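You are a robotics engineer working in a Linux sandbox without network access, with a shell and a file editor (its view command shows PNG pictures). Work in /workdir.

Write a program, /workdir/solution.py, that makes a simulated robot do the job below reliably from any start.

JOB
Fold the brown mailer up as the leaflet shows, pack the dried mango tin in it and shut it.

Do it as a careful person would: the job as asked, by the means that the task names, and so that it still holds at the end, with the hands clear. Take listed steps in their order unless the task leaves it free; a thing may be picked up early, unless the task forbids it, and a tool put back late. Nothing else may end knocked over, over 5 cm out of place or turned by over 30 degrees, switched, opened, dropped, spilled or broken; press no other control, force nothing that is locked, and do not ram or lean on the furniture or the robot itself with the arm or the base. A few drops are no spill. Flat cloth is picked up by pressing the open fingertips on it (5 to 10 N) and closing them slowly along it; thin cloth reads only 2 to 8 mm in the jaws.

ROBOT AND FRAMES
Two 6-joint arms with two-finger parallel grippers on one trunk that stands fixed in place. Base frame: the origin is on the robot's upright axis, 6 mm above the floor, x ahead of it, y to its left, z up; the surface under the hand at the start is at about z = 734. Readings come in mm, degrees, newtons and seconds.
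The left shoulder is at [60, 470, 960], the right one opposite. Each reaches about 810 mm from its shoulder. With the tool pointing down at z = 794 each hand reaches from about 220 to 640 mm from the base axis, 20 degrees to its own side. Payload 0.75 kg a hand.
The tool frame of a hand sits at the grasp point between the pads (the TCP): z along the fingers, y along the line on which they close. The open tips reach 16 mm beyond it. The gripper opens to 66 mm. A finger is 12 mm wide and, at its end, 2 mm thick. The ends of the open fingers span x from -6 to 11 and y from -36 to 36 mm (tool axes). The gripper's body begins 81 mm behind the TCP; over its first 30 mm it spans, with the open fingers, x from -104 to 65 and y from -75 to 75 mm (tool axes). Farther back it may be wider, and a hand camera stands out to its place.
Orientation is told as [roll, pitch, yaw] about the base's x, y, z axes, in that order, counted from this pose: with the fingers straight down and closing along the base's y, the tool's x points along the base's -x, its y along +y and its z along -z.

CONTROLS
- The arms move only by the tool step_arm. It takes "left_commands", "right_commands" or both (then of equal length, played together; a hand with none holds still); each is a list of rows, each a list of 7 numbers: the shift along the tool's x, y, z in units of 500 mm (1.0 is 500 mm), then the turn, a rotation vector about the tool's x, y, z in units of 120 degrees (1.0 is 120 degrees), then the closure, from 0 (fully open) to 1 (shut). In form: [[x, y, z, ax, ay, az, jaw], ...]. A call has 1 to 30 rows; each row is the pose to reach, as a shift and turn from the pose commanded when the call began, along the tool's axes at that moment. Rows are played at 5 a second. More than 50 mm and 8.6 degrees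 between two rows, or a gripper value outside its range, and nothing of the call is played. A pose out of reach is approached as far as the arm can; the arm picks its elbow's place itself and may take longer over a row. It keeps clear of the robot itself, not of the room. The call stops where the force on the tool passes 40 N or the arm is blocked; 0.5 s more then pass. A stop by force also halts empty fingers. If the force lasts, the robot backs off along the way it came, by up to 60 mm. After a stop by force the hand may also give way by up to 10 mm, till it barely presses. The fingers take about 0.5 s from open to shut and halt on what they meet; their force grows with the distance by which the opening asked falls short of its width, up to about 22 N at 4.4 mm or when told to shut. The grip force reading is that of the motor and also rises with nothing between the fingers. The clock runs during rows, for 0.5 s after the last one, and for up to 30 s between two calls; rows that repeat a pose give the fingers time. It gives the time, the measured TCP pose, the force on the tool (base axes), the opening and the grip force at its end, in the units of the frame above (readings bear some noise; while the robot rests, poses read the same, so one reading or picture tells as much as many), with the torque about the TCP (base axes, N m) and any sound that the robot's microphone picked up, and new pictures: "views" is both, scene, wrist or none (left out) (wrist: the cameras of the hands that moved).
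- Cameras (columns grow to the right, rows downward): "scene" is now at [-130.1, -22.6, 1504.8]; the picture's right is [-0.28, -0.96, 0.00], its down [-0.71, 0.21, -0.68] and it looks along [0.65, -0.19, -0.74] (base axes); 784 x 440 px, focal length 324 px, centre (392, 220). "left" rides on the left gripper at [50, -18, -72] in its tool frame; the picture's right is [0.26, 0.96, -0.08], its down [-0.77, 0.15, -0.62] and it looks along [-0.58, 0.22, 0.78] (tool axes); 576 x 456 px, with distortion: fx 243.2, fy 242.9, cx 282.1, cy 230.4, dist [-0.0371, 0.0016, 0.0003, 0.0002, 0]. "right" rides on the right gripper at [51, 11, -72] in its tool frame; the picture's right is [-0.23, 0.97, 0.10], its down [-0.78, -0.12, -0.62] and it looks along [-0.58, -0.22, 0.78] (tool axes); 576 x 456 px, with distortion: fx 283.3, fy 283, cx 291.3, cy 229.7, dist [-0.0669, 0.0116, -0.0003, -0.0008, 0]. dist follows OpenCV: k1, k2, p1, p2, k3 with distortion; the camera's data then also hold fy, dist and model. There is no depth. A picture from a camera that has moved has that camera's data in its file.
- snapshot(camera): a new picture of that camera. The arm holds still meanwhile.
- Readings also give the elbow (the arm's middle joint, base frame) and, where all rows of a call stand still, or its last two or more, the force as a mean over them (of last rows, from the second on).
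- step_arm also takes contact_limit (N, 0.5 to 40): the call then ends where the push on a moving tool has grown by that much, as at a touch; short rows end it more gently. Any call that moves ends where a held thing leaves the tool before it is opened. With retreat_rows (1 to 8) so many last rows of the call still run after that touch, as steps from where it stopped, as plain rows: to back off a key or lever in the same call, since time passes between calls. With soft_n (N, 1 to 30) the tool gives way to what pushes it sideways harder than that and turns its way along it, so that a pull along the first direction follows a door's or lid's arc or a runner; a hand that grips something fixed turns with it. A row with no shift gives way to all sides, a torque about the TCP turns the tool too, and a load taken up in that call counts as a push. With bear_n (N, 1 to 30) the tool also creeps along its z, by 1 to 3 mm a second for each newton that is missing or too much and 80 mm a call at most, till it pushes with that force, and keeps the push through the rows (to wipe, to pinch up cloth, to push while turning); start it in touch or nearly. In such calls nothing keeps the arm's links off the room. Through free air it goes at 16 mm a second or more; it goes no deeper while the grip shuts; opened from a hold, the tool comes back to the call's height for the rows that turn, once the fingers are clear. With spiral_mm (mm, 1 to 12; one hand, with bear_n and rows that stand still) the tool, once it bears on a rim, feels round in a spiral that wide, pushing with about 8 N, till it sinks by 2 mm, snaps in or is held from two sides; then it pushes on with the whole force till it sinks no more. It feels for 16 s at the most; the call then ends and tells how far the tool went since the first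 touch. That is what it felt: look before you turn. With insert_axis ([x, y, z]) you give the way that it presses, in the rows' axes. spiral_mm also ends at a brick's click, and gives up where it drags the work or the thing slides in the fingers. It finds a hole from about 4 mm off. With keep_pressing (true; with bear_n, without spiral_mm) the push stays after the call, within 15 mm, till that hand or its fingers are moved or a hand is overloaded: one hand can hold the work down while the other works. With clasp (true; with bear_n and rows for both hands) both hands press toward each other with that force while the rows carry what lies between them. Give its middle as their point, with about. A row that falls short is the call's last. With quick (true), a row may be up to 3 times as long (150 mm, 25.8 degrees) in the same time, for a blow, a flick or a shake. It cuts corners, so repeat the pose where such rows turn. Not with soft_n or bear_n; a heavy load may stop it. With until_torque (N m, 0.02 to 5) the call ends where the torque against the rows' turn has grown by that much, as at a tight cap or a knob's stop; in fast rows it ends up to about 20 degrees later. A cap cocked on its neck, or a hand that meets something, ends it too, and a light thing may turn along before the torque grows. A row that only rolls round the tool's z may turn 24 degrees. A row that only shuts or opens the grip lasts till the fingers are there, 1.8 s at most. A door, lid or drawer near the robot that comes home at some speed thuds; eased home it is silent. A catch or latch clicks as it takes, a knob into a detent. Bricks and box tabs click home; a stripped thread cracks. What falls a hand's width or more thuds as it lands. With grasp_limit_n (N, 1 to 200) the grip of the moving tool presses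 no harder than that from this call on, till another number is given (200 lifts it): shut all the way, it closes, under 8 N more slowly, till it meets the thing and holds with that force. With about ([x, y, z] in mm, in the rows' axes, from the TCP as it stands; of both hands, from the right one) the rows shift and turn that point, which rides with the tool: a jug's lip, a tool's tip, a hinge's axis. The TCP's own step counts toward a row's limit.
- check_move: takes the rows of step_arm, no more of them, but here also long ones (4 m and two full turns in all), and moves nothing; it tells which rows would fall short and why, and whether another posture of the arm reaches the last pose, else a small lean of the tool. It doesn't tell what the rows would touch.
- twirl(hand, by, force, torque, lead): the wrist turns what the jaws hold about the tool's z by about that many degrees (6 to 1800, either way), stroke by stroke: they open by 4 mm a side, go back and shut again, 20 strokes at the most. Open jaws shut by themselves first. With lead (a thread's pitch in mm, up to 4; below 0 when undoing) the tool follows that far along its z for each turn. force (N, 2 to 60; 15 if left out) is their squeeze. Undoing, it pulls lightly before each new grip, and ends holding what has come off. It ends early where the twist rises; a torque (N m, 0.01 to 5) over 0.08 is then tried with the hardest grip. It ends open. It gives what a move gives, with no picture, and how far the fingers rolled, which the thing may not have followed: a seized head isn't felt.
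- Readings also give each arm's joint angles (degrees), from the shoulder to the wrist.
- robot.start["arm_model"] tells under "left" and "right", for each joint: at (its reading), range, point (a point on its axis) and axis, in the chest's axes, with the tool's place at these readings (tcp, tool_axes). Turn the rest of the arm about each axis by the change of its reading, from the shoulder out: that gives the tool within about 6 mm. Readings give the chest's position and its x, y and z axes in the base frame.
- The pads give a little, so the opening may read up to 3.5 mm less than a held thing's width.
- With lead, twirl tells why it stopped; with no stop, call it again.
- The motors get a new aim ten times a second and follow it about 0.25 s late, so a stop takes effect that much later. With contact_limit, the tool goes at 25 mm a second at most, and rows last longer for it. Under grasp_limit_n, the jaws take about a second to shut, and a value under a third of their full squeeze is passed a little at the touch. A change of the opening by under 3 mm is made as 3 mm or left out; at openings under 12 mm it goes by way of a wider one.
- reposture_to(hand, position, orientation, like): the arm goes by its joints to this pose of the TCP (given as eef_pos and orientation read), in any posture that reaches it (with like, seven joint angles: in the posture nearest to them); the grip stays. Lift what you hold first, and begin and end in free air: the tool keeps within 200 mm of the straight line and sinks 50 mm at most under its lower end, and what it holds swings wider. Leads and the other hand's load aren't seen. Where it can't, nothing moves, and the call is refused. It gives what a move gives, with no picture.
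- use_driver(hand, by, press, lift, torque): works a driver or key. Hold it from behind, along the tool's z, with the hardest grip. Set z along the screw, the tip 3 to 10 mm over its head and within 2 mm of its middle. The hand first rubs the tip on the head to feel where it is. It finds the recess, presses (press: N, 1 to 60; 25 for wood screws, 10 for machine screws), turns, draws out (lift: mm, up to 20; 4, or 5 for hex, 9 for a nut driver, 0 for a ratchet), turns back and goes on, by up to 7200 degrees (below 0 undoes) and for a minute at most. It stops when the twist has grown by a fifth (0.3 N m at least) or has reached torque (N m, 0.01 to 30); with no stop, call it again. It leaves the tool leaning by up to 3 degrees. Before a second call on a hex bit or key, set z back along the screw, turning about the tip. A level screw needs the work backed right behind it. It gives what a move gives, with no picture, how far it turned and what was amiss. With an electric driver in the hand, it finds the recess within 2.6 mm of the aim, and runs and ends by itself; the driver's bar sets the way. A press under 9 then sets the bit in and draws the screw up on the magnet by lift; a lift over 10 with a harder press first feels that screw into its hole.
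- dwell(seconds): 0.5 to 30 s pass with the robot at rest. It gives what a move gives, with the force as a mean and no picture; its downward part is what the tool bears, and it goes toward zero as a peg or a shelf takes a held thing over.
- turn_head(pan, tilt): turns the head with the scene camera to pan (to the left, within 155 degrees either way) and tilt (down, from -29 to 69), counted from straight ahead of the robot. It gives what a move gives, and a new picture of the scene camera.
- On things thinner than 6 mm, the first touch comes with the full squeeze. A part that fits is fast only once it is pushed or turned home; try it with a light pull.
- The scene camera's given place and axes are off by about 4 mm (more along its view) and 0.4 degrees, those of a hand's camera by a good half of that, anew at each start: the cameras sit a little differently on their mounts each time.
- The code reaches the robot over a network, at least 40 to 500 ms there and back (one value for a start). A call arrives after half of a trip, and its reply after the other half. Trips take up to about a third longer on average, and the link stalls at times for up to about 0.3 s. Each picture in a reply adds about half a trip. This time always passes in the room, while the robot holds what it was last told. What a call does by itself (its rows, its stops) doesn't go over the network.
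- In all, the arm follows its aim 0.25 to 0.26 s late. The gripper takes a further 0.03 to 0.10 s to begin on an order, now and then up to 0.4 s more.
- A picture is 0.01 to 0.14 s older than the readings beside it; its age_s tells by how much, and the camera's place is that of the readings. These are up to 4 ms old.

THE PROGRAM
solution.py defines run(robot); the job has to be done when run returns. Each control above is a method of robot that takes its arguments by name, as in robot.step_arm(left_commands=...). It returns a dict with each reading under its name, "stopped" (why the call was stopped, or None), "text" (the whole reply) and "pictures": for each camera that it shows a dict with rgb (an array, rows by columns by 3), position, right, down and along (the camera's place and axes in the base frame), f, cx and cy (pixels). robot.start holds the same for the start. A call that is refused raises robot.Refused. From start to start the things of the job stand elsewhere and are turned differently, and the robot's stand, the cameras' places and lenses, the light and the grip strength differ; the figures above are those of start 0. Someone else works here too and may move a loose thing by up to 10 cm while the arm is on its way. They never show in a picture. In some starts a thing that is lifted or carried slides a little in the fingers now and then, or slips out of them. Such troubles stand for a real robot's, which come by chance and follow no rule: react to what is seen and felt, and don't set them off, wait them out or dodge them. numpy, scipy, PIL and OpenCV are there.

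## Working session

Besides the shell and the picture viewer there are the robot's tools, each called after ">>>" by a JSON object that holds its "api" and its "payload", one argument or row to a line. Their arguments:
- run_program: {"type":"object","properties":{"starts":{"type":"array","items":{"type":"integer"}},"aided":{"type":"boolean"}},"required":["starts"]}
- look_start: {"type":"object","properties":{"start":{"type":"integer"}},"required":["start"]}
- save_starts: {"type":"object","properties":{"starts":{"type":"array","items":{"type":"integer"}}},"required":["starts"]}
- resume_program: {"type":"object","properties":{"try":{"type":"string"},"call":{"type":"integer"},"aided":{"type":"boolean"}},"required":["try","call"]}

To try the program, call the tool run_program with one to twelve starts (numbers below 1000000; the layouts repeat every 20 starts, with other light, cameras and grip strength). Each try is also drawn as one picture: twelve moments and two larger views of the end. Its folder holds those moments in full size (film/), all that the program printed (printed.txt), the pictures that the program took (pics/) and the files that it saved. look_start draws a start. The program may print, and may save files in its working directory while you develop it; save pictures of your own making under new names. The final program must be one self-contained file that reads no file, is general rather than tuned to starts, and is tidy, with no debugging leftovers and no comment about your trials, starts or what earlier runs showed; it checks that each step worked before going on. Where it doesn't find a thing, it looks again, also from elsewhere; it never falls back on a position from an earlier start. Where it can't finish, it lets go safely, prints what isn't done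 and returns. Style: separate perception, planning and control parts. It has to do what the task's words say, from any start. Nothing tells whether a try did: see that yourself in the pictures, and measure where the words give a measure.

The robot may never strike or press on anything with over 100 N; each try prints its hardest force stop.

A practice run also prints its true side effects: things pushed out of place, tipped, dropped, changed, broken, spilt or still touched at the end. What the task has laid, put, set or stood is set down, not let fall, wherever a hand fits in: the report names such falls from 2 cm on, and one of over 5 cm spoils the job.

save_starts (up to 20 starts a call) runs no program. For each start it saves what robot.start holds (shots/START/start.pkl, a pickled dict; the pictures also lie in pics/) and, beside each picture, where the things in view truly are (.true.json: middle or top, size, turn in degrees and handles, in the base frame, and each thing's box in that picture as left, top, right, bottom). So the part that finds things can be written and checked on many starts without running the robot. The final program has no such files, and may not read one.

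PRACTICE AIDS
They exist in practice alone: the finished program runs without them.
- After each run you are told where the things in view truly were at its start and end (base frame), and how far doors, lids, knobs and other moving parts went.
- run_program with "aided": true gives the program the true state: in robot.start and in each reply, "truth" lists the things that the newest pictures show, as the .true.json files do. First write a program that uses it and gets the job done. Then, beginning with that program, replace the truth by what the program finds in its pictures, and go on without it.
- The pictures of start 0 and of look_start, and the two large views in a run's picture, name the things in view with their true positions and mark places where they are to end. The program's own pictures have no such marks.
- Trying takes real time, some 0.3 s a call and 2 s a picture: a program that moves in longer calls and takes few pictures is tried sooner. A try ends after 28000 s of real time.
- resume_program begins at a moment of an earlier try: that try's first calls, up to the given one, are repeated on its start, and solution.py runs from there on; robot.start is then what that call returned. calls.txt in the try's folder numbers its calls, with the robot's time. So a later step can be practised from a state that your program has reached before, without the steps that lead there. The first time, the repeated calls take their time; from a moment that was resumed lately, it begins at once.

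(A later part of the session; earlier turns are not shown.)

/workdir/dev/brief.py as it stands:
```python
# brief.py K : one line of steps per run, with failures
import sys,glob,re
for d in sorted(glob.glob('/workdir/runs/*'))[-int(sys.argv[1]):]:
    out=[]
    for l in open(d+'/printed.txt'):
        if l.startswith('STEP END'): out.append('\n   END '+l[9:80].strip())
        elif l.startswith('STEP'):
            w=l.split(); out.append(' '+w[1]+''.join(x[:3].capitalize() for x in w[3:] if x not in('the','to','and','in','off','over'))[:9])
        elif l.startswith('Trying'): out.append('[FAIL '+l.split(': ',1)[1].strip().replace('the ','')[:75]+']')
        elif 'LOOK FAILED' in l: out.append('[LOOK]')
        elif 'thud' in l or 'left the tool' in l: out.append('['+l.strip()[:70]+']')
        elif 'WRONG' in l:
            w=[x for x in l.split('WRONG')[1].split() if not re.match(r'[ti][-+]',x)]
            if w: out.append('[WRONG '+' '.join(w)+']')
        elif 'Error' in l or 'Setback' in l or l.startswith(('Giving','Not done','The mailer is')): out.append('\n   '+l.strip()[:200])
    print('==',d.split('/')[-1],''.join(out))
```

>>> {"api": "run_program", "payload": {
  "starts": [130,131,132,133,134,135,136,137,138,139],
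  "aided": true
}}

```text
start 130: the program ran to its end; ended at 825 s after 262 calls; force stops 1, the hardest at 40 N; side effects: none; picture: runs/116_start130/film.png
truly, at the start (base frame, mm): brown mailer middle [342.0, 121.0, 745.0], turned -132.0 degrees; dried mango tin middle [503.0, -149.0, 760.0], turned -138.0 degrees; brown mailer inside top [345.0, 118.0, 746.0], turned -132.0 degrees; brown mailer left front ear middle [356.0, 259.0, 745.0], turned to -0.0 degrees (shut 90.0, open 0.0); brown mailer left outer wall middle [420.0, 208.0, 745.0], turned to -0.0 degrees (shut 90.0, open 0.0); brown mailer left wall top middle [440.0, 230.0, 745.0], turned to 0.0 degrees (shut 90.0, open 0.0); brown mailer front wall middle [280.0, 176.0, 745.0], turned to 0.0 degrees (shut 90.0, open 0.0); brown mailer left inner wall middle [460.0, 252.0, 745.0], turned to 0.0 degrees (shut 90.0, open 0.0); brown mailer left back ear middle [477.0, 149.0, 745.0], turned to 0.0 degrees (shut 90.0, open 0.0); brown mailer right lid wing middle [399.0, -63.0, 745.0], turned to 0.0 degrees (shut 90.0, open 0.0); brown mailer right back ear middle [327.0, -17.0, 745.0], turned to 0.0 degrees (shut 90.0, open 0.0); brown mailer back wall middle [403.0, 65.0, 745.0], turned to -0.0 degrees (shut 90.0, open 0.0); brown mailer right inner wall middle [223.0, -11.0, 745.0], turned to 0.0 degrees (shut 90.0, open 0.0); brown mailer right wall top middle [243.0, 11.0, 745.0], turned to 0.0 degrees (shut 90.0, open 0.0); brown mailer right front ear middle [206.0, 92.0, 745.0], turned to -0.0 degrees (shut 90.0, open 0.0); brown mailer right outer wall middle [263.0, 33.0, 745.0], turned to -0.0 degrees (shut 90.0, open 0.0)
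truly, at the end (base frame, mm): brown mailer right wall top middle [402.0, -89.0, 798.0], turned to 92.8 degrees (shut 90.0, open 0.0); brown mailer left wall top middle [401.0, 87.0, 798.0], turned to 91.7 degrees (shut 90.0, open 0.0); brown mailer right outer wall middle [402.0, -92.0, 772.0], turned to 89.5 degrees (shut 90.0, open 0.0); brown mailer right lid wing middle [403.0, -81.0, 776.0], turned to 89.1 degrees (shut 90.0, open 0.0); brown mailer left outer wall middle [401.0, 90.0, 772.0], turned to 89.5 degrees (shut 90.0, open 0.0); brown mailer right inner wall middle [402.0, -85.0, 771.0], turned to 86.4 degrees (shut 90.0, open 0.0); brown mailer left lid wing middle [402.0, 79.0, 776.0], turned to 89.0 degrees (shut 90.0, open 0.0); brown mailer left inner wall middle [401.0, 83.0, 772.0], turned to 87.5 degrees (shut 90.0, open 0.0); brown mailer lid middle [403.0, -1.0, 795.0], turned to 91.5 degrees (shut 90.0, open 0.0); brown mailer front wall middle [345.0, -1.0, 771.0], turned to 89.3 degrees (shut 90.0, open 0.0); brown mailer tuck flap middle [348.0, -1.0, 770.0], turned to 88.0 degrees (shut 90.0, open 0.0); brown mailer back wall middle [458.0, -1.0, 771.0], turned to 91.0 degrees (shut 90.0, open 0.0); leaflet middle [731.0, 127.0, 876.0], turned -97.0 degrees
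truly, parts that move: brown mailer left front ear turns from 90 (shut) to 0 (open) degrees: -0 at the start, -20.9 to 172 on the way, 89.5 at the end; brown mailer left outer wall turns from 90 (shut) to 0 (open) degrees: -0 at the start, -0 to 90.5 on the way, 89.5 at the end; brown mailer left wall top turns from 90 (shut) to 0 (open) degrees: 0 at the start, 0 to 94.2 on the way, 91.7 at the end; brown mailer front wall turns from 90 (shut) to 0 (open) degrees: 0 at the start, 0 to 145.6 on the way, 89.3 at the end; brown mailer left inner wall turns from 90 (shut) to 0 (open) degrees: 0 at the start, 0 to 108.8 on the way, 87.5 at the end; brown mailer left back ear turns from 90 (shut) to 0 (open) degrees: 0 at the start, -8.7 to 168.8 on the way, 89.5 at the end; brown mailer right lid wing turns from 90 (shut) to 0 (open) degrees: 0 at the start, 0 to 172 on the way, 89.1 at the end; brown mailer right back ear turns from 90 (shut) to 0 (open) degrees: 0 at the start, -8.7 to 160.5 on the way, 89.5 at the end

start 131: the program ran to its end; ended at 869 s after 262 calls; force stops 0; side effects: none; picture: runs/116_start131/film.png
truly, at the start (base frame, mm): brown mailer middle [348.0, 87.0, 737.0], turned -25.0 degrees; dried mango tin middle [482.0, -92.0, 752.0], turned -170.0 degrees; brown mailer inside top [349.0, 90.0, 738.0], turned -25.0 degrees; brown mailer back wall middle [382.0, 162.0, 737.0], turned to -0.0 degrees (shut 90.0, open 0.0); brown mailer lid middle [416.0, 236.0, 737.0], turned to -0.0 degrees (shut 90.0, open 0.0); brown mailer right front ear middle [416.0, -34.0, 737.0], turned to -0.0 degrees (shut 90.0, open 0.0); brown mailer left back ear middle [280.0, 208.0, 737.0], turned to 0.0 degrees (shut 90.0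, open 0.0); brown mailer front wall middle [313.0, 12.0, 737.0], turned to 0.0 degrees (shut 90.0, open 0.0); brown mailer left lid wing middle [327.0, 278.0, 737.0], turned to 0.0 degrees (shut 90.0, open 0.0); brown mailer right back ear middle [484.0, 114.0, 737.0], turned to 0.0 degrees (shut 90.0, open 0.0); brown mailer right lid wing middle [507.0, 196.0, 737.0], turned to 0.0 degrees (shut 90.0, open 0.0); brown mailer left outer wall middle [241.0, 136.0, 737.0], turned to -0.0 degrees (shut 90.0, open 0.0); brown mailer tuck flap middle [449.0, 307.0, 737.0], turned to -0.0 degrees (shut 90.0, open 0.0); brown mailer right outer wall middle [455.0, 38.0, 737.0], turned to -0.0 degrees (shut 90.0, open 0.0); brown mailer right wall top middle [482.0, 25.0, 737.0], turned to 0.0 degrees (shut 90.0, open 0.0); brown mailer left front ear middle [212.0, 59.0, 737.0], turned to -0.0 degrees (shut 90.0, open 0.0)
truly, at the end (base frame, mm): brown mailer right wall top middle [414.0, -101.0, 790.0], turned to 92.7 degrees (shut 90.0, open 0.0); brown mailer left wall top middle [389.0, 73.0, 790.0], turned to 91.2 degrees (shut 90.0, open 0.0); brown mailer right outer wall middle [415.0, -104.0, 763.0], turned to 89.5 degrees (shut 90.0, open 0.0); brown mailer left outer wall middle [389.0, 76.0, 763.0], turned to 89.5 degrees (shut 90.0, open 0.0); brown mailer right lid wing middle [413.0, -93.0, 768.0], turned to 88.8 degrees (shut 90.0, open 0.0); brown mailer right inner wall middle [414.0, -97.0, 763.0], turned to 86.6 degrees (shut 90.0, open 0.0); brown mailer left lid wing middle [390.0, 65.0, 768.0], turned to 88.8 degrees (shut 90.0, open 0.0); brown mailer left inner wall middle [390.0, 69.0, 764.0], turned to 88.0 degrees (shut 90.0, open 0.0);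 brown mailer lid middle [402.0, -14.0, 787.0], turned to 91.0 degrees (shut 90.0, open 0.0); brown mailer front wall middle [345.0, -22.0, 763.0], turned to 89.0 degrees (shut 90.0, open 0.0); brown mailer tuck flap middle [348.0, -21.0, 762.0], turned to 88.5 degrees (shut 90.0, open 0.0); brown mailer back wall middle [457.0, -6.0, 763.0], turned to 91.4 degrees (shut 90.0, open 0.0); leaflet middle [707.0, 231.0, 868.0], turned -73.0 degrees
truly, parts that move: brown mailer back wall turns from 90 (shut) to 0 (open) degrees: -0 at the start, -0 to 146.9 on the way, 91.4 at the end; brown mailer lid turns from 90 (shut) to 0 (open) degrees: -0 at the start, -35.5 to 91 on the way, 91 at the end; brown mailer right front ear turns from 90 (shut) to 0 (open) degrees: -0 at the start, -34.8 to 172 on the way, 89.5 at the end; brown mailer left back ear turns from 90 (shut) to 0 (open) degrees: 0 at the start, -23.6 to 168 on the way, 89.5 at the end; brown mailer front wall turns from 90 (shut) to 0 (open) degrees: 0 at the start, 0 to 150.8 on the way, 89 at the end; brown mailer left lid wing turns from 90 (shut) to 0 (open) degrees: 0 at the start, 0 to 165.3 on the way, 88.8 at the end; brown mailer right back ear turns from 90 (shut) to 0 (open) degrees: 0 at the start, -23.6 to 163.8 on the way, 89.5 at the end; brown mailer right lid wing turns from 90 (shut) to 0 (open) degrees: 0 at the start, 0 to 162.7 on the way, 88.8 at the end

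start 132: the program ran to its end; ended at 824 s after 263 calls; force stops 0; side effects: none; picture: runs/116_start132/film.png
truly, at the start (base frame, mm): brown mailer middle [441.0, 385.0, 742.0], turned 156.0 degrees; dried mango tin middle [364.0, -64.0, 757.0], turned 153.0 degrees; brown mailer inside top [439.0, 382.0, 743.0], turned 156.0 degrees; brown mailer right wall top middle [306.0, 446.0, 742.0], turned to 0.0 degrees (shut 90.0, open 0.0); brown mailer right outer wall middle [334.0, 434.0, 742.0], turned to -0.0 degrees (shut 90.0, open 0.0); brown mailer right back ear middle [305.0, 357.0, 742.0], turned to 0.0 degrees (shut 90.0, open 0.0); brown mailer right inner wall middle [280.0, 459.0, 742.0], turned to 0.0 degrees (shut 90.0, open 0.0); brown mailer tuck flap middle [340.0, 165.0, 742.0], turned to -0.0 degrees (shut 90.0, open 0.0); brown mailer right front ear middle [372.0, 506.0, 742.0], turned to -0.0 degrees (shut 90.0, open 0.0); brown mailer right lid wing middle [282.0, 275.0, 742.0], turned to 0.0 degrees (shut 90.0, open 0.0); brown mailer back wall middle [406.0, 310.0, 742.0], turned to -0.0 degrees (shut 90.0, open 0.0); brown mailer front wall middle [475.0, 461.0, 742.0], turned to 0.0 degrees (shut 90.0, open 0.0); brown mailer lid middle [372.0, 236.0, 742.0], turned to -0.0 degrees (shut 90.0, open 0.0); brown mailer left lid wing middle [462.0, 194.0, 742.0], turned to 0.0 degrees (shut 90.0, open 0.0); brown mailer left back ear middle [509.0, 265.0, 742.0], turned to 0.0 degrees (shut 90.0, open 0.0); brown mailer left outer wall middle [547.0, 337.0, 742.0], turned to -0.0 degrees (shut 90.0, open 0.0)
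truly, at the end (base frame, mm): brown mailer left wall top middle [389.0, 94.0, 795.0], turned to 92.5 degrees (shut 90.0, open 0.0); brown mailer right wall top middle [398.0, -81.0, 795.0], turned to 92.7 degrees (shut 90.0, open 0.0); brown mailer left outer wall middle [389.0, 98.0, 769.0], turned to 89.5 degrees (shut 90.0, open 0.0); brown mailer right outer wall middle [399.0, -84.0, 769.0], turned to 89.5 degrees (shut 90.0, open 0.0); brown mailer left lid wing middle [389.0, 87.0, 773.0], turned to 88.8 degrees (shut 90.0, open 0.0); brown mailer left inner wall middle [389.0, 91.0, 769.0], turned to 86.7 degrees (shut 90.0, open 0.0); brown mailer right lid wing middle [398.0, -73.0, 773.0], turned to 88.8 degrees (shut 90.0, open 0.0); brown mailer right inner wall middle [398.0, -77.0, 769.0], turned to 86.5 degrees (shut 90.0, open 0.0); brown mailer lid middle [394.0, 7.0, 793.0], turned to 91.2 degrees (shut 90.0, open 0.0); brown mailer front wall middle [337.0, 4.0, 768.0], turned to 89.2 degrees (shut 90.0, open 0.0); brown mailer tuck flap middle [340.0, 4.0, 767.0], turned to 88.3 degrees (shut 90.0, open 0.0); brown mailer back wall middle [450.0, 10.0, 769.0], turned to 91.2 degrees (shut 90.0, open 0.0)
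truly, parts that move: brown mailer right wall top turns from 90 (shut) to 0 (open) degrees: 0 at the start, 0 to 94 on the way, 92.7 at the end; brown mailer right outer wall turns from 90 (shut) to 0 (open) degrees: -0 at the start, -0 to 90.5 on the way, 89.5 at the end; brown mailer right back ear turns from 90 (shut) to 0 (open) degrees: 0 at the start, -13.3 to 168.4 on the way, 89.5 at the end; brown mailer right inner wall turns from 90 (shut) to 0 (open) degrees: 0 at the start, 0 to 109 on the way, 86.5 at the end; brown mailer tuck flap turns from 90 (shut) to 0 (open) degrees: -0 at the start, -0.1 to 130.4 on the way, 88.3 at the end; brown mailer right front ear turns from 90 (shut) to 0 (open) degrees: -0 at the start, -22.2 to 169.7 on the way, 89.5 at the end; brown mailer right lid wing turns from 90 (shut) to 0 (open) degrees: 0 at the start, 0 to 166.8 on the way, 88.8 at the end; brown mailer back wall turns from 90 (shut) to 0 (open) degrees: -0 at the start, -0 to 142.7 on the way, 91.2 at the end

start 133: the program ran to its end; ended at 877 s after 270 calls; force stops 0; side effects: none; picture: runs/116_start133/film.png
truly, at the start (base frame, mm): brown mailer middle [352.0, 132.0, 733.0], turned -65.0 degrees; dried mango tin middle [464.0, -266.0, 749.0], turned 21.0 degrees; brown mailer inside top [356.0, 134.0, 735.0], turned -65.0 degrees; brown mailer back wall middle [427.0, 168.0, 733.0], turned to -0.0 degrees (shut 90.0, open 0.0); brown mailer left back ear middle [379.0, 269.0, 733.0], turned to 0.0 degrees (shut 90.0, open 0.0); brown mailer left outer wall middle [302.0, 239.0, 733.0], turned to -0.0 degrees (shut 90.0, open 0.0); brown mailer left wall top middle [290.0, 266.0, 733.0], turned to 0.0 degrees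 (shut 90.0, open 0.0); brown mailer lid middle [501.0, 202.0, 733.0], turned to -0.0 degrees (shut 90.0, open 0.0); brown mailer left lid wing middle [460.0, 292.0, 733.0], turned to 0.0 degrees (shut 90.0, open 0.0); brown mailer front wall middle [277.0, 97.0, 733.0], turned to 0.0 degrees (shut 90.0, open 0.0); brown mailer left inner wall middle [277.0, 292.0, 733.0], turned to 0.0 degrees (shut 90.0, open 0.0); brown mailer left front ear middle [231.0, 199.0, 733.0], turned to -0.0 degrees (shut 90.0, open 0.0); brown mailer right back ear middle [474.0, 65.0, 733.0], turned to 0.0 degrees (shut 90.0, open 0.0); brown mailer right outer wall middle [402.0, 26.0, 733.0], turned to -0.0 degrees (shut 90.0, open 0.0); brown mailer right lid wing middle [544.0, 113.0, 733.0], turned to 0.0 degrees (shut 90.0, open 0.0); brown mailer right wall top middle [414.0, -1.0, 733.0], turned to 0.0 degrees (shut 90.0, open 0.0)
truly, at the end (base frame, mm): brown mailer left wall top middle [402.0, 94.0, 786.0], turned to 91.4 degrees (shut 90.0, open 0.0); brown mailer right wall top middle [429.0, -79.0, 786.0], turned to 92.8 degrees (shut 90.0, open 0.0); brown mailer left outer wall middle [402.0, 97.0, 760.0], turned to 89.5 degrees (shut 90.0, open 0.0); brown mailer right outer wall middle [429.0, -83.0, 760.0], turned to 89.5 degrees (shut 90.0, open 0.0); brown mailer left lid wing middle [403.0, 86.0, 765.0], turned to 88.8 degrees (shut 90.0, open 0.0); brown mailer left inner wall middle [403.0, 90.0, 760.0], turned to 87.8 degrees (shut 90.0, open 0.0); brown mailer right lid wing middle [428.0, -72.0, 765.0], turned to 88.8 degrees (shut 90.0, open 0.0); brown mailer right inner wall middle [428.0, -76.0, 760.0], turned to 86.5 degrees (shut 90.0, open 0.0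); brown mailer lid middle [416.0, 7.0, 784.0], turned to 91.1 degrees (shut 90.0, open 0.0); brown mailer front wall middle [359.0, -1.0, 759.0], turned to 89.1 degrees (shut 90.0, open 0.0); brown mailer tuck flap middle [362.0, -1.0, 759.0], turned to 88.4 degrees (shut 90.0, open 0.0); brown mailer back wall middle [471.0, 16.0, 760.0], turned to 91.3 degrees (shut 90.0, open 0.0); leaflet middle [750.0, 367.0, 864.0], turned -84.0 degrees
truly, parts that move: brown mailer back wall turns from 90 (shut) to 0 (open) degrees: -0 at the start, -0 to 147.3 on the way, 91.3 at the end; brown mailer left back ear turns from 90 (shut) to 0 (open) degrees: 0 at the start, -24.2 to 165.7 on the way, 89.5 at the end; brown mailer left outer wall turns from 90 (shut) to 0 (open) degrees: -0 at the start, -0 to 90.5 on the way, 89.5 at the end; brown mailer left wall top turns from 90 (shut) to 0 (open) degrees: 0 at the start, 0 to 94.6 on the way, 91.4 at the end; brown mailer lid turns from 90 (shut) to 0 (open) degrees: -0 at the start, -34.8 to 91.1 on the way, 91.1 at the end; brown mailer left lid wing turns from 90 (shut) to 0 (open) degrees: 0 at the start, -0.2 to 163.4 on the way, 88.8 at the end; brown mailer front wall turns from 90 (shut) to 0 (open) degrees: 0 at the start, -0.1 to 149.9 on the way, 89.1 at the end; brown mailer left inner wall turns from 90 (shut) to 0 (open) degrees: 0 at the start, 0 to 105.6 on the way, 87.8 at the end

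start 134: the program ran to its end; ended at 781 s after 251 calls; force stops 0; side effects: none; picture: runs/116_start134/film.png
truly, at the start (base frame, mm): brown mailer middle [317.0, 125.0, 742.0], turned -65.0 degrees; dried mango tin middle [522.0, -57.0, 757.0], turned 14.0 degrees; brown mailer inside top [320.0, 127.0, 743.0], turned -65.0 degrees; brown mailer left lid wing middle [426.0, 284.0, 742.0], turned to 0.0 degrees (shut 90.0, open 0.0); brown mailer left back ear middle [344.0, 261.0, 742.0], turned to 0.0 degrees (shut 90.0, open 0.0); oregano jar middle [278.0, -827.0, 774.0], turned -93.0 degrees; brown mailer left wall top middle [255.0, 259.0, 742.0], turned to 0.0 degrees (shut 90.0, open 0.0); brown mailer left inner wall middle [243.0, 286.0, 742.0], turned to 0.0 degrees (shut 90.0, open 0.0); brown mailer left outer wall middle [268.0, 232.0, 742.0], turned to -0.0 degrees (shut 90.0, open 0.0); brown mailer lid middle [466.0, 193.0, 742.0], turned to -0.0 degrees (shut 90.0, open 0.0); brown mailer back wall middle [392.0, 160.0, 742.0], turned to -0.0 degrees (shut 90.0, open 0.0); brown mailer tuck flap middle [537.0, 226.0, 742.0], turned to -0.0 degrees (shut 90.0, open 0.0); nutmeg jar middle [249.0, -906.0, 774.0], turned -84.0 degrees; large carousel tray middle [434.0, -915.0, 758.0], turned -93.0 degrees; brown mailer right lid wing middle [508.0, 104.0, 742.0], turned to 0.0 degrees (shut 90.0, open 0.0); brown mailer front wall middle [241.0, 91.0, 742.0], turned to 0.0 degrees (shut 90.0, open 0.0)
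truly, at the end (base frame, mm): brown mailer left wall top middle [391.0, 86.0, 795.0], turned to 91.2 degrees (shut 90.0, open 0.0); brown mailer right wall top middle [421.0, -87.0, 795.0], turned to 92.8 degrees (shut 90.0, open 0.0); brown mailer left outer wall middle [391.0, 89.0, 769.0], turned to 89.5 degrees (shut 90.0, open 0.0); brown mailer right outer wall middle [422.0, -90.0, 769.0], turned to 89.5 degrees (shut 90.0, open 0.0); brown mailer left lid wing middle [393.0, 79.0, 773.0], turned to 88.8 degrees (shut 90.0, open 0.0); brown mailer left inner wall middle [392.0, 82.0, 769.0], turned to 88.0 degrees (shut 90.0, open 0.0); brown mailer right lid wing middle [420.0, -79.0, 773.0], turned to 88.8 degrees (shut 90.0, open 0.0); brown mailer right inner wall middle [420.0, -83.0, 769.0], turned to 86.4 degrees (shut 90.0, open 0.0); brown mailer lid middle [407.0, 0.0, 793.0], turned to 91.3 degrees (shut 90.0, open 0.0); brown mailer front wall middle [350.0, -10.0, 768.0], turned to 89.3 degrees (shut 90.0, open 0.0); brown mailer tuck flap middle [353.0, -9.0, 767.0], turned to 88.2 degrees (shut 90.0, open 0.0); brown mailer back wall middle [461.0, 9.0, 769.0], turned to 91.1 degrees (shut 90.0, open 0.0); leaflet middle [750.0, 193.0, 873.0], turned -85.0 degrees
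truly, parts that move: brown mailer left lid wing turns from 90 (shut) to 0 (open) degrees: 0 at the start, 0 to 172 on the way, 88.8 at the end; brown mailer left back ear turns from 90 (shut) to 0 (open) degrees: 0 at the start, -15.2 to 167.6 on the way, 89.5 at the end; brown mailer left wall top turns from 90 (shut) to 0 (open) degrees: 0 at the start, 0 to 94.2 on the way, 91.2 at the end; brown mailer left inner wall turns from 90 (shut) to 0 (open) degrees: 0 at the start, 0 to 107.2 on the way, 88 at the end; brown mailer left outer wall turns from 90 (shut) to 0 (open) degrees: -0 at the start, -0 to 90.5 on the way, 89.5 at the end; brown mailer lid turns from 90 (shut) to 0 (open) degrees: -0 at the start, -28.8 to 91.3 on the way, 91.3 at the end; brown mailer back wall turns from 90 (shut) to 0 (open) degrees: -0 at the start, -0.6 to 143.9 on the way, 91.1 at the end; brown mailer tuck flap turns from 90 (shut) to 0 (open) degrees: -0 at the start, -0 to 131.3 on the way, 88.2 at the end

start 135: the program ran to its end; ended at 740 s after 247 calls; force stops 0; side effects: none; picture: runs/116_start135/film.png
truly, at the start (base frame, mm): brown mailer middle [401.0, 119.0, 749.0], turned -13.0 degrees; dried mango tin middle [452.0, -95.0, 764.0], turned -85.0 degrees; brown mailer inside top [402.0, 123.0, 750.0], turned -13.0 degrees; brown mailer tuck flap middle [457.0, 354.0, 749.0], turned to -0.0 degrees (shut 90.0, open 0.0); brown mailer lid middle [439.0, 279.0, 749.0], turned to -0.0 degrees (shut 90.0, open 0.0); brown mailer right lid wing middle [535.0, 257.0, 749.0], turned to 0.0 degrees (shut 90.0, open 0.0); brown mailer left lid wing middle [343.0, 303.0, 749.0], turned to 0.0 degrees (shut 90.0, open 0.0); brown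 mailer back wall middle [420.0, 200.0, 749.0], turned to -0.0 degrees (shut 90.0, open 0.0); brown mailer right back ear middle [529.0, 172.0, 749.0], turned to 0.0 degrees (shut 90.0, open 0.0); brown mailer left back ear middle [311.0, 224.0, 749.0], turned to 0.0 degrees (shut 90.0, open 0.0); brown mailer left front ear middle [273.0, 65.0, 749.0], turned to -0.0 degrees (shut 90.0, open 0.0); brown mailer front wall middle [382.0, 38.0, 749.0], turned to 0.0 degrees (shut 90.0, open 0.0); brown mailer right outer wall middle [515.0, 92.0, 749.0], turned to -0.0 degrees (shut 90.0, open 0.0); brown mailer left outer wall middle [287.0, 146.0, 749.0], turned to -0.0 degrees (shut 90.0, open 0.0); brown mailer right wall top middle [544.0, 85.0, 749.0], turned to 0.0 degrees (shut 90.0, open 0.0); leaflet middle [779.0, 226.0, 880.0], turned -115.0 degrees
truly, at the end (base frame, mm): brown mailer right wall top middle [398.0, -85.0, 801.0], turned to 92.7 degrees (shut 90.0, open 0.0); brown mailer left wall top middle [398.0, 90.0, 802.0], turned to 91.3 degrees (shut 90.0, open 0.0); brown mailer right outer wall middle [398.0, -88.0, 775.0], turned to 89.5 degrees (shut 90.0, open 0.0); brown mailer left outer wall middle [398.0, 94.0, 775.0], turned to 89.5 degrees (shut 90.0, open 0.0); brown mailer right lid wing middle [398.0, -77.0, 780.0], turned to 89.0 degrees (shut 90.0, open 0.0); brown mailer left lid wing middle [398.0, 83.0, 780.0], turned to 88.8 degrees (shut 90.0, open 0.0); brown mailer right inner wall middle [398.0, -81.0, 775.0], turned to 86.5 degrees (shut 90.0, open 0.0); brown mailer left inner wall middle [398.0, 87.0, 775.0], turned to 87.9 degrees (shut 90.0, open 0.0); brown mailer lid middle [398.0, 3.0, 799.0], turned to 91.0 degrees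 (shut 90.0, open 0.0); brown mailer front wall middle [341.0, 3.0, 775.0], turned to 89.0 degrees (shut 90.0, open 0.0); brown mailer tuck flap middle [344.0, 3.0, 774.0], turned to 88.5 degrees (shut 90.0, open 0.0); brown mailer back wall middle [454.0, 3.0, 775.0], turned to 91.4 degrees (shut 90.0, open 0.0); leaflet middle [785.0, 224.0, 880.0], turned -114.0 degrees
truly, parts that move: brown mailer tuck flap turns from 90 (shut) to 0 (open) degrees: -0 at the start, -0 to 132.1 on the way, 88.5 at the end; brown mailer lid turns from 90 (shut) to 0 (open) degrees: -0 at the start, -35 to 91 on the way, 91 at the end; brown mailer right lid wing turns from 90 (shut) to 0 (open) degrees: 0 at the start, 0 to 172 on the way, 89 at the end; brown mailer left lid wing turns from 90 (shut) to 0 (open) degrees: 0 at the start, 0 to 168.3 on the way, 88.8 at the end; brown mailer back wall turns from 90 (shut) to 0 (open) degrees: -0 at the start, -0.4 to 147.1 on the way, 91.4 at the end; brown mailer right back ear turns from 90 (shut) to 0 (open) degrees: 0 at the start, -24.2 to 166.7 on the way, 89.5 at the end; brown mailer left back ear turns from 90 (shut) to 0 (open) degrees: 0 at the start, -24.2 to 166.8 on the way, 89.5 at the end; brown mailer left front ear turns from 90 (shut) to 0 (open) degrees: -0 at the start, -29 to 172 on the way, 89.5 at the end

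start 136: the program ran to its end; ended at 893 s after 245 calls; force stops 0; side effects: none; picture: runs/116_start136/film.png
truly, at the start (base frame, mm): brown mailer middle [302.0, 56.0, 742.0], turned -64.0 degrees; dried mango tin middle [521.0, -90.0, 758.0], turned -39.0 degrees; brown mailer inside top [306.0, 58.0, 744.0], turned -64.0 degrees; brown mailer right wall top middle [366.0, -76.0, 742.0], turned to 0.0 degrees (shut 90.0, open 0.0); brown mailer right inner wall middle [379.0, -103.0, 742.0], turned to 0.0 degrees (shut 90.0, open 0.0); brown mailer right front ear middle [277.0, -80.0, 742.0], turned to -0.0 degrees (shut 90.0, open 0.0); brown mailer right outer wall middle [353.0, -49.0, 742.0], turned to -0.0 degrees (shut 90.0, open 0.0); brown mailer right back ear middle [425.0, -9.0, 742.0], turned to 0.0 degrees (shut 90.0, open 0.0); brown mailer left back ear middle [327.0, 193.0, 742.0], turned to 0.0 degrees (shut 90.0, open 0.0); brown mailer front wall middle [228.0, 21.0, 742.0], turned to 0.0 degrees (shut 90.0, open 0.0); brown mailer left outer wall middle [251.0, 162.0, 742.0], turned to -0.0 degrees (shut 90.0, open 0.0); brown mailer left wall top middle [238.0, 189.0, 742.0], turned to 0.0 degrees (shut 90.0, open 0.0); brown mailer left inner wall middle [226.0, 216.0, 742.0], turned to 0.0 degrees (shut 90.0, open 0.0); brown mailer back wall middle [377.0, 93.0, 742.0], turned to -0.0 degrees (shut 90.0, open 0.0); brown mailer left lid wing middle [409.0, 217.0, 742.0], turned to 0.0 degrees (shut 90.0, open 0.0); brown mailer lid middle [450.0, 128.0, 742.0], turned to -0.0 degrees (shut 90.0, open 0.0)
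truly, at the end (base frame, mm): brown mailer right wall top middle [392.0, -93.0, 795.0], turned to 92.8 degrees (shut 90.0, open 0.0); brown mailer left wall top middle [398.0, 82.0, 795.0], turned to 91.6 degrees (shut 90.0, open 0.0); brown mailer right outer wall middle [392.0, -97.0, 769.0], turned to 89.5 degrees (shut 90.0, open 0.0); brown mailer right lid wing middle [393.0, -85.0, 774.0], turned to 88.8 degrees (shut 90.0, open 0.0); brown mailer right inner wall middle [392.0, -89.0, 769.0], turned to 86.4 degrees (shut 90.0, open 0.0); brown mailer left outer wall middle [398.0, 85.0, 769.0], turned to 89.5 degrees (shut 90.0, open 0.0); brown mailer left lid wing middle [398.0, 74.0, 774.0], turned to 88.8 degrees (shut 90.0, open 0.0); brown mailer left inner wall middle [398.0, 78.0, 769.0], turned to 87.6 degrees (shut 90.0, open 0.0); brown mailer lid middle [396.0, -6.0, 793.0], turned to 91.3 degrees (shut 90.0, open 0.0); brown mailer front wall middle [338.0, -4.0, 769.0], turned to 89.3 degrees (shut 90.0, open 0.0); brown mailer tuck flap middle [341.0, -4.0, 768.0], turned to 88.2 degrees (shut 90.0, open 0.0); brown mailer back wall middle [451.0, -7.0, 769.0], turned to 91.1 degrees (shut 90.0, open 0.0); leaflet middle [725.0, 269.0, 874.0], turned -89.0 degrees
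truly, parts that move: brown mailer right wall top turns from 90 (shut) to 0 (open) degrees: 0 at the start, 0 to 98 on the way, 92.8 at the end; brown mailer right inner wall turns from 90 (shut) to 0 (open) degrees: 0 at the start, 0 to 100.5 on the way, 86.4 at the end; brown mailer right front ear turns from 90 (shut) to 0 (open) degrees: -0 at the start, -30.7 to 167.6 on the way, 89.5 at the end; brown mailer right outer wall turns from 90 (shut) to 0 (open) degrees: -0 at the start, -0 to 90.5 on the way, 89.5 at the end; brown mailer right back ear turns from 90 (shut) to 0 (open) degrees: 0 at the start, -28.1 to 165 on the way, 89.5 at the end; brown mailer left back ear turns from 90 (shut) to 0 (open) degrees: 0 at the start, -28.1 to 166.9 on the way, 89.5 at the end; brown mailer front wall turns from 90 (shut) to 0 (open) degrees: 0 at the start, 0 to 149.9 on the way, 89.3 at the end; brown mailer left outer wall turns from 90 (shut) to 0 (open) degrees: -0 at the start, -0 to 90.5 on the way, 89.5 at the end

start 137: the program ran to its end; ended at 345 s after 107 calls; force stops 0; side effects: none; picture: runs/116_start137/film.png
truly, at the start (base frame, mm): brown mailer middle [270.0, 326.0, 747.0], turned -120.0 degrees; dried mango tin middle [241.0, -68.0, 763.0], turned -34.0 degrees; brown mailer inside top [273.0, 324.0, 749.0], turned -120.0 degrees; brown mailer left front ear middle [255.0, 464.0, 747.0], turned to -0.0 degrees (shut 90.0, open 0.0); brown mailer front wall middle [198.0, 367.0, 747.0], turned to 0.0 degrees (shut 90.0, open 0.0); brown mailer left outer wall middle [328.0, 428.0, 747.0], turned to -0.0 degrees (shut 90.0, open 0.0); brown mailer left wall top middle [343.0, 454.0, 747.0], turned to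 0.0 degrees (shut 90.0, open 0.0); brown mailer left inner wall middle [358.0, 479.0, 747.0], turned to 0.0 degrees (shut 90.0, open 0.0); brown mailer left back ear middle [396.0, 382.0, 747.0], turned to 0.0 degrees (shut 90.0, open 0.0); brown mailer back wall middle [342.0, 284.0, 747.0], turned to -0.0 degrees (shut 90.0, open 0.0); brown mailer right outer wall middle [211.0, 224.0, 747.0], turned to -0.0 degrees (shut 90.0, open 0.0); oregano jar middle [160.0, -742.0, 780.0], turned -96.0 degrees; brown mailer right inner wall middle [181.0, 173.0, 747.0], turned to 0.0 degrees (shut 90.0, open 0.0); brown mailer right back ear middle [284.0, 188.0, 747.0], turned to 0.0 degrees (shut 90.0, open 0.0); brown mailer left lid wing middle [462.0, 328.0, 747.0], turned to 0.0 degrees (shut 90.0, open 0.0); brown mailer lid middle [412.0, 244.0, 747.0], turned to -0.0 degrees (shut 90.0, open 0.0)
truly, at the end (base frame, mm): brown mailer middle [283.0, -83.0, 747.0], turned -22.0 degrees; dried mango tin middle [555.0, 502.0, 763.0], turned 33.0 degrees; brown mailer inside top [285.0, -79.0, 749.0], turned -22.0 degrees; brown mailer right front ear middle [357.0, -200.0, 748.0], turned to 1.4 degrees (shut 90.0, open 0.0); brown mailer tuck flap middle [365.0, 121.0, 800.0], turned to 67.3 degrees (shut 90.0, open 0.0); brown mailer right inner wall middle [447.0, -148.0, 747.0], turned to 0.1 degrees (shut 90.0, open 0.0); brown mailer right wall top middle [420.0, -137.0, 747.0], turned to 0.1 degrees (shut 90.0, open 0.0); leaflet middle [689.0, 205.0, 878.0], turned -105.0 degrees; brown mailer right outer wall middle [392.0, -126.0, 747.0], turned to -0.1 degrees (shut 90.0, open 0.0); brown mailer front wall middle [253.0, -159.0, 747.0], turned to 0.2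 degrees (shut 90.0, open 0.0); brown mailer lid middle [344.0, 68.0, 764.0], turned to 11.3 degrees (shut 90.0, open 0.0); brown mailer left lid wing middle [252.0, 106.0, 764.0], turned to 0.1 degrees (shut 90.0, open 0.0); brown mailer right back ear middle [418.0, -48.0, 748.0], turned to -0.2 degrees (shut 90.0, open 0.0); brown mailer right lid wing middle [436.0, 33.0, 764.0], turned to 0.2 degrees (shut 90.0, open 0.0); brown mailer left front ear middle [149.0, -117.0, 748.0], turned to 1.1 degrees (shut 90.0, open 0.0)
truly, parts that move: brown mailer left front ear turns from 90 (shut) to 0 (open) degrees: -0 at the start, -0 to 1.1 on the way, 1.1 at the end; brown mailer front wall turns from 90 (shut) to 0 (open) degrees: 0 at the start, 0 to 6.3 on the way, 0.2 at the end; brown mailer left outer wall turns from 90 (shut) to 0 (open) degrees: -0 at the start, -2 to 0.3 on the way, 0.2 at the end; brown mailer left wall top turns from 90 (shut) to 0 (open) degrees: 0 at the start, -0.3 to 0.8 on the way, 0.8 at the end; brown mailer left inner wall turns from 90 (shut) to 0 (open) degrees: 0 at the start, 0 to 0 on the way, -0 at the end; brown mailer left back ear turns from 90 (shut) to 0 (open) degrees: 0 at the start, 0 to 1.3 on the way, 1.3 at the end; brown mailer back wall turns from 90 (shut) to 0 (open) degrees: -0 at the start, -0.5 to 16.8 on the way, 3.1 at the end; brown mailer right outer wall turns from 90 (shut) to 0 (open) degrees: -0 at the start, -0.1 to 0.1 on the way, -0.1 at the end

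start 138: the program ran to its end; ended at 910 s after 275 calls; force stops 0; side effects: none; picture: runs/116_start138/film.png
truly, at the start (base frame, mm): brown mailer middle [350.0, 138.0, 733.0], turned 52.0 degrees; dried mango tin middle [417.0, -92.0, 749.0], turned 171.0 degrees; brown mailer inside top [346.0, 140.0, 735.0], turned 52.0 degrees; brown mailer right outer wall middle [422.0, 231.0, 733.0], turned to -0.0 degrees (shut 90.0, open 0.0); brown mailer right wall top middle [440.0, 254.0, 733.0], turned to 0.0 degrees (shut 90.0, open 0.0); brown mailer right back ear middle [354.0, 277.0, 733.0], turned to 0.0 degrees (shut 90.0, open 0.0); brown mailer right inner wall middle [458.0, 277.0, 733.0], turned to 0.0 degrees (shut 90.0, open 0.0); brown mailer right front ear middle [483.0, 176.0, 733.0], turned to -0.0 degrees (shut 90.0, open 0.0); brown mailer right lid wing middle [279.0, 317.0, 733.0], turned to 0.0 degrees (shut 90.0, open 0.0); brown mailer back wall middle [284.0, 189.0, 733.0], turned to -0.0 degrees (shut 90.0, open 0.0); brown mailer left inner wall middle [241.0, -2.0, 733.0], turned to 0.0 degrees (shut 90.0, open 0.0); brown mailer left wall top middle [259.0, 22.0, 733.0], turned to 0.0 degrees (shut 90.0, open 0.0); brown mailer left front ear middle [345.0, -1.0, 733.0], turned to -0.0 degrees (shut 90.0, open 0.0); brown mailer left outer wall middle [278.0, 45.0, 733.0], turned to -0.0 degrees (shut 90.0, open 0.0); brown mailer front wall middle [415.0, 87.0, 733.0], turned to 0.0 degrees (shut 90.0, open 0.0); brown mailer lid middle [220.0, 239.0, 733.0], turned to -0.0 degrees (shut 90.0, open 0.0)
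truly, at the end (base frame, mm): brown mailer right wall top middle [392.0, -85.0, 786.0], turned to 92.7 degrees (shut 90.0, open 0.0); brown mailer left wall top middle [392.0, 91.0, 786.0], turned to 91.5 degrees (shut 90.0, open 0.0); brown mailer right outer wall middle [392.0, -88.0, 760.0], turned to 89.5 degrees (shut 90.0, open 0.0); brown mailer left outer wall middle [392.0, 94.0, 760.0], turned to 89.5 degrees (shut 90.0, open 0.0); brown mailer right lid wing middle [392.0, -77.0, 765.0], turned to 88.8 degrees (shut 90.0, open 0.0); brown mailer left lid wing middle [392.0, 83.0, 765.0], turned to 88.8 degrees (shut 90.0, open 0.0); brown mailer right inner wall middle [392.0, -81.0, 760.0], turned to 86.5 degrees (shut 90.0, open 0.0); brown mailer left inner wall middle [392.0, 87.0, 760.0], turned to 87.7 degrees (shut 90.0, open 0.0); brown mailer lid middle [393.0, 3.0, 784.0], turned to 91.5 degrees (shut 90.0, open 0.0); brown mailer front wall middle [335.0, 3.0, 760.0], turned to 89.3 degrees (shut 90.0, open 0.0); brown mailer tuck flap middle [338.0, 3.0, 759.0], turned to 88.0 degrees (shut 90.0, open 0.0); brown mailer back wall middle [448.0, 3.0, 760.0], turned to 90.9 degrees (shut 90.0, open 0.0); leaflet middle [707.0, 57.0, 864.0], turned -79.0 degrees
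truly, parts that move: brown mailer right outer wall turns from 90 (shut) to 0 (open) degrees: -0 at the start, -0 to 90.5 on the way, 89.5 at the end; brown mailer right wall top turns from 90 (shut) to 0 (open) degrees: 0 at the start, 0 to 94.1 on the way, 92.7 at the end; brown mailer right back ear turns from 90 (shut) to 0 (open) degrees: 0 at the start, -18 to 166 on the way, 89.5 at the end; brown mailer right inner wall turns from 90 (shut) to 0 (open) degrees: 0 at the start, 0 to 109.3 on the way, 86.5 at the end; brown mailer right front ear turns from 90 (shut) to 0 (open) degrees: -0 at the start, -35.1 to 171.9 on the way, 89.5 at the end; brown mailer right lid wing turns from 90 (shut) to 0 (open) degrees: 0 at the start, 0 to 166.9 on the way, 88.8 at the end; brown mailer back wall turns from 90 (shut) to 0 (open) degrees: -0 at the start, -0 to 144.8 on the way, 90.9 at the end; brown mailer left inner wall turns from 90 (shut) to 0 (open) degrees: 0 at the start, 0 to 109.4 on the way, 87.7 at the end

start 139: the program ran to its end; ended at 869 s after 283 calls; force stops 0; side effects: none; picture: runs/116_start139/film.png
truly, at the start (base frame, mm): brown mailer middle [380.0, 24.0, 751.0], turned -120.0 degrees; dried mango tin middle [444.0, -235.0, 767.0], turned 61.0 degrees; brown mailer inside top [384.0, 22.0, 753.0], turned -120.0 degrees; brown mailer right lid wing middle [475.0, -145.0, 751.0], turned to 0.0 degrees (shut 90.0, open 0.0); brown mailer right back ear middle [395.0, -114.0, 751.0], turned to 0.0 degrees (shut 90.0, open 0.0); brown mailer right inner wall middle [292.0, -130.0, 751.0], turned to 0.0 degrees (shut 90.0, open 0.0); brown mailer right wall top middle [307.0, -104.0, 751.0], turned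 to 0.0 degrees (shut 90.0, open 0.0); brown mailer front wall middle [309.0, 65.0, 751.0], turned to -0.0 degrees (shut 90.0, open 0.0); brown mailer right outer wall middle [322.0, -78.0, 751.0], turned to -0.0 degrees (shut 90.0, open 0.0); brown mailer right front ear middle [254.0, -33.0, 751.0], turned to -0.0 degrees (shut 90.0, open 0.0); brown mailer lid middle [523.0, -59.0, 751.0], turned to -0.0 degrees (shut 90.0, open 0.0); brown mailer left front ear middle [366.0, 161.0, 751.0], turned to -0.0 degrees (shut 90.0, open 0.0); brown mailer tuck flap middle [590.0, -97.0, 751.0], turned to -0.0 degrees (shut 90.0, open 0.0); brown mailer back wall middle [453.0, -18.0, 751.0], turned to -0.0 degrees (shut 90.0, open 0.0); brown mailer left outer wall middle [439.0, 125.0, 751.0], turned to -0.0 degrees (shut 90.0, open 0.0); brown mailer left wall top middle [454.0, 151.0, 751.0], turned to 0.0 degrees (shut 90.0, open 0.0)
truly, at the end (base frame, mm): brown mailer left wall top middle [424.0, 95.0, 804.0], turned to 91.5 degrees (shut 90.0, open 0.0); brown mailer right wall top middle [435.0, -80.0, 804.0], turned to 92.7 degrees (shut 90.0, open 0.0); brown mailer left outer wall middle [424.0, 99.0, 778.0], turned to 89.5 degrees (shut 90.0, open 0.0); brown mailer left lid wing middle [424.0, 88.0, 783.0], turned to 88.8 degrees (shut 90.0, open 0.0); brown mailer left inner wall middle [424.0, 92.0, 778.0], turned to 87.7 degrees (shut 90.0, open 0.0); brown mailer right outer wall middle [435.0, -83.0, 778.0], turned to 89.5 degrees (shut 90.0, open 0.0); brown mailer right lid wing middle [435.0, -72.0, 783.0], turned to 88.8 degrees (shut 90.0, open 0.0); brown mailer right inner wall middle [435.0, -76.0, 778.0], turned to 86.5 degrees (shut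 90.0, open 0.0); brown mailer lid middle [430.0, 8.0, 802.0], turned to 91.0 degrees (shut 90.0, open 0.0); brown mailer front wall middle [373.0, 4.0, 778.0], turned to 89.0 degrees (shut 90.0, open 0.0); brown mailer tuck flap middle [376.0, 4.0, 777.0], turned to 88.5 degrees (shut 90.0, open 0.0); brown mailer back wall middle [485.0, 11.0, 778.0], turned to 91.4 degrees (shut 90.0, open 0.0); leaflet middle [827.0, -134.0, 882.0], turned -115.0 degrees
truly, parts that move: brown mailer right lid wing turns from 90 (shut) to 0 (open) degrees: 0 at the start, 0 to 170.3 on the way, 88.8 at the end; brown mailer right back ear turns from 90 (shut) to 0 (open) degrees: 0 at the start, -21.7 to 168.6 on the way, 89.5 at the end; brown mailer right inner wall turns from 90 (shut) to 0 (open) degrees: 0 at the start, 0 to 109.3 on the way, 86.5 at the end; brown mailer right wall top turns from 90 (shut) to 0 (open) degrees: 0 at the start, 0 to 94 on the way, 92.7 at the end; brown mailer front wall turns from 90 (shut) to 0 (open) degrees: -0 at the start, -0 to 148.3 on the way, 89 at the end; brown mailer right outer wall turns from 90 (shut) to 0 (open) degrees: -0 at the start, -0 to 90.5 on the way, 89.5 at the end; brown mailer right front ear turns from 90 (shut) to 0 (open) degrees: -0 at the start, -26.6 to 171.7 on the way, 89.5 at the end; brown mailer lid turns from 90 (shut) to 0 (open) degrees: -0 at the start, -32.6 to 91 on the way, 91 at the end
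```

```bash
cd /workdir; python3 dev/brief.py 10; cut -c1-230 runs/116_start137/printed.txt | head -80
```

```text
== 116_start130  #3PutTinAsi #18LayBlaStr #26GetLidTab #45CreTuc #54RaiFroBac[FAIL move was stopped in row 11 (right hand): force on tool passed its limit at ] #74TurTraFac #82FolRigFro #93FolRigBac #104FolLefFro #115FolLefBac #115MakRooFol #133GetLefSid #145RolLefSid #160PreLefSid #166GetRigSid #178RolRigSid #193PreRigSid #199FolLefWin #213FolRigWin #213MakRooFol #234PacTin #249FinTin #252ShuLid
   END []
== 116_start131  #3PutTinAsi #15LayBlaStr #24LayBlaStr #32GetLidTab #51CreTuc #60RaiFroBac #79TurTraFac #87FolRigFro #98FolRigBac #109FolLefFro #120FolLefBac #120MakRooFol #139GetLefSid #151RolLefSid #167PreLefSid #173GetRigSid #185RolRigSid #200PreRigSid #206FolLefWin #220FolRigWin #234PacTin #247FinTin #250ShuLid
   END []
== 116_start132  #3PutTinAsi #17LayBlaStr #26LayBlaStr #34GetLidTab #53CreTuc #63RaiFroBac #82TurTraFac #89FolRigFro #100FolRigBac #100MakRooFol #118FolLefFro #129FolLefBac #140GetLefSid #152RolLefSid #167PreLefSid #173GetRigSid #185RolRigSid #200PreRigSid #206FolLefWin #220FolRigWin #234PacTin #248FinTin #251ShuLid
   END []
== 116_start133  #3PutTinAsi[FAIL tin has been moved.] #8PutTinAsi #20LayBlaStr #28LayBlaStr #36GetLidTab #55CreTuc #64RaiFroBac #83TurTraFac #90FolRigFro #101FolRigBac #101MakRooFol #119FolLefFro #119MakRooFol #137FolLefBac #148GetLefSid #160RolLefSid #175PreLefSid #181GetRigSid #193RolRigSid #208PreRigSid #214FolLefWin #228FolRigWin #242PacTin #257FinTin #260ShuLid
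   END []
== 116_start134  #3PutTinAsi #16LayBlaStr #24LayBlaStr #32GetLidTab #43CreTuc #52RaiFroBac #71TurTraFac #78FolRigFro #89FolRigBac #89MakRooFol #107FolLefFro #118FolLefBac #129GetLefSid #141RolLefSid #156PreLefSid #162GetRigSid #174RolRigSid #189PreRigSid #195FolLefWin #209FolRigWin #223PacTin #238FinTin #241ShuLid
   END []
== 116_start135  #3PutTinAsi #17LayBlaStr #26GetLidTab #38CreTuc #47RaiFroBac #66TurTraFac #73FolRigFro #84FolRigBac #95FolLefFro #106FolLefBac #117GetLefSid #129RolLefSid #145PreLefSid #151GetRigSid #163RolRigSid #178PreRigSid #184FolLefWin #198FolRigWin #212PacTin #212MakRooPac #234FinTin #237ShuLid
   END []
== 116_start136  #3PutTinAsi #15LayBlaStr #23GetLidTab #34CreTuc #43RaiFroBac #63TurTraFac #70FolRigFro #81FolRigBac #92FolLefFro #103FolLefBac #103MakRooFol #121GetLefSid #133RolLefSid #148PreLefSid #154GetRigSid #166RolRigSid #182PreRigSid #188FolLefWin #202FolRigWin #216PacTin #232FinTin #235ShuLid
   END []
== 116_start137  #3PutTinAsi #19LayBlaStr #31LayBlaStr #42LayBlaStr #53GetLidTab #66CreTuc #75RaiFroBac[LOOK][FAIL mailer is not where it should be.][LOOK][LOOK][LOOK][LOOK][LOOK]
   raise Setback('the mailer is not where it should be')
   <run_path>.Setback: the mailer is not where it should be
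   raise Setback('the mailer is not where it should be')
   <run_path>.Setback: the mailer is not where it should be
== 116_start138  #3PutTinAsi #15LayBlaStr #24GetLidTab #43CreTuc #52RaiFroBac #71TurTraFac #79FolRigFro #90FolRigBac #90MakRooFol #108FolLefFro #108MakRooFol #126FolLefBac #126MakRooFol #144GetLefSid #156RolLefSid #171PreLefSid #177GetRigSid #189RolRigSid #204PreRigSid #210FolLefWin #224FolRigWin #238PacTin #238MakRooPac #262FinTin #265ShuLid
   END []
== 116_start139  #3PutTinAsi #16LayBlaStr #24LayBlaStr #32LayBlaStr #40LayBlaStr #48LayBlaStr #56GetLidTab #67CreTuc #76RaiFroBac #95TurTraFac #103FolRigFro #114FolRigBac #114MakRooFol #132FolLefFro #143FolLefBac #154GetLefSid #166RolLefSid #181PreLefSid #187GetRigSid #187MakRooGet #206RolRigSid #221PreRigSid #227FolLefWin #241FolRigWin #255PacTin #270FinTin #273ShuLid
   END []
STEP #3 6s put the tin aside
#19 60s look q0.88 [270 324 750 y-120]  | [270 326 747 y-120 t0] 
  => [270 326 747 y-120 t0]  
STEP #19 60s lay the blank straight
#21 67s look q0.88 [270 325 750 y-120]  | [270 326 747 y-120 t0] 
#31 88s look q0.90 [268 111 747 y-64]  | [267 115 747 y-64 t0] 
  => [267 115 747 y-64 t0]  
STEP #31 88s lay the blank straight
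#33 94s look q0.84 [268 112 747 y-64]  | [267 115 747 y-64 t0] 
#42 114s look q0.86 [308 -89 746 y-12]  | [306 -83 747 y-12 t0] 
  => [306 -83 747 y-12 t0]  
STEP #42 114s lay the blank straight
#44 120s look q0.87 [309 -88 747 y-12]  | [306 -83 747 y-12 t0] 
#53 138s look q0.87 [372 -69 745 y-1]  | [371 -63 747 y-1 t0] 
  => [371 -63 747 y-1 t0]  
STEP #53 138s get the lid off the table
#55 144s look q0.81 [372 -68 745 y-1]  | [371 -63 747 y-1 t0] 
#63 163s look q0.81 [373 -68 745 y-1] ba2 li5 | [373 -63 747 y-1 t0] li8
#66 173s look q0.83 [372 -69 745 y-2] li6 | [372 -64 747 y-1 t0] li8
  => [372 -64 747 y-1 t0] li8 
STEP #66 173s crease the tuck
#68 183s look q0.86 [372 -69 745 y-2] li6 | [372 -64 747 y-1 t0] li8
#75 204s look q0.85 [373 -68 745 y-2] li6 tu68 | [373 -62 747 y-1 t0] li8 tu67
  => [373 -62 747 y-1 t0] li8 tu67 
STEP #75 204s raise the front and back walls
#78 215s look q0.80 [373 -68 745 y-2] li6 tu68 | [373 -62 747 y-1 t0] li8 tu67
#89 257s LOOK FAILED the mailer is not where it should be | [352 -228 748 y0 t1] ba5 li16 tu67
Trying to raise the front and back walls: the mailer is not where it should be.
#93 271s LOOK FAILED the mailer is not where it should be | [283 -83 747 y-22 t0] ba3 li11 tu67
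#96 290s LOOK FAILED the mailer is not where it should be | [283 -83 747 y-22 t0] ba3 li11 tu67
#99 307s LOOK FAILED the mailer is not where it should be | [283 -83 747 y-22 t0] ba3 li11 tu67
#103 324s LOOK FAILED the mailer is not where it should be | [283 -83 747 y-22 t0] ba3 li11 tu67
#107 344s LOOK FAILED the mailer is not where it should be | [283 -83 747 y-22 t0] li11 tu67
  File "solution.py", line 1761, in look
    return self.eyes.track(self.arms.pictures(), outcome or {})
  File "solution.py", line 2314, in _tr
    try: f=_track(self,*a,**k)
  File "solution.py", line 965, in track
    raise Setback('the mailer is not where it should be')
<run_path>.Setback: the mailer is not where it should be

During handling of the above exception, another exception occurred:

Traceback (most recent call last):
  File "solution.py", line 2339, in run
    main(j)
  File "solution.py", line 2346, in main
    j.complete()
  File "solution.py", line 2218, in complete
    self.attempt(step)
  File "solution.py", line 2320, in _at
    print(f'STEP #{TAP.n} {TAP.last["time"]:.0f}s {step.name}'); _att(self,step)
  File "solution.py", line 2228, in attempt
    self.inspect(step.outcome)
  File "solution.py", line 2210, in inspect
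    self.search(partial(self.eyes.track, outcome=outcome))
  File "solution.py", line 1804, in search
    return find(self.arms.pictures())
  File "solution.py", line 2314, in _tr
    try: f=_track(self,*a,**k)
  File "solution.py", line 965, in track
    raise Setback('the mailer is not where it should be')
<run_path>.Setback: the mailer is not where it should be


                                                                                                                                                                                                                                      
```

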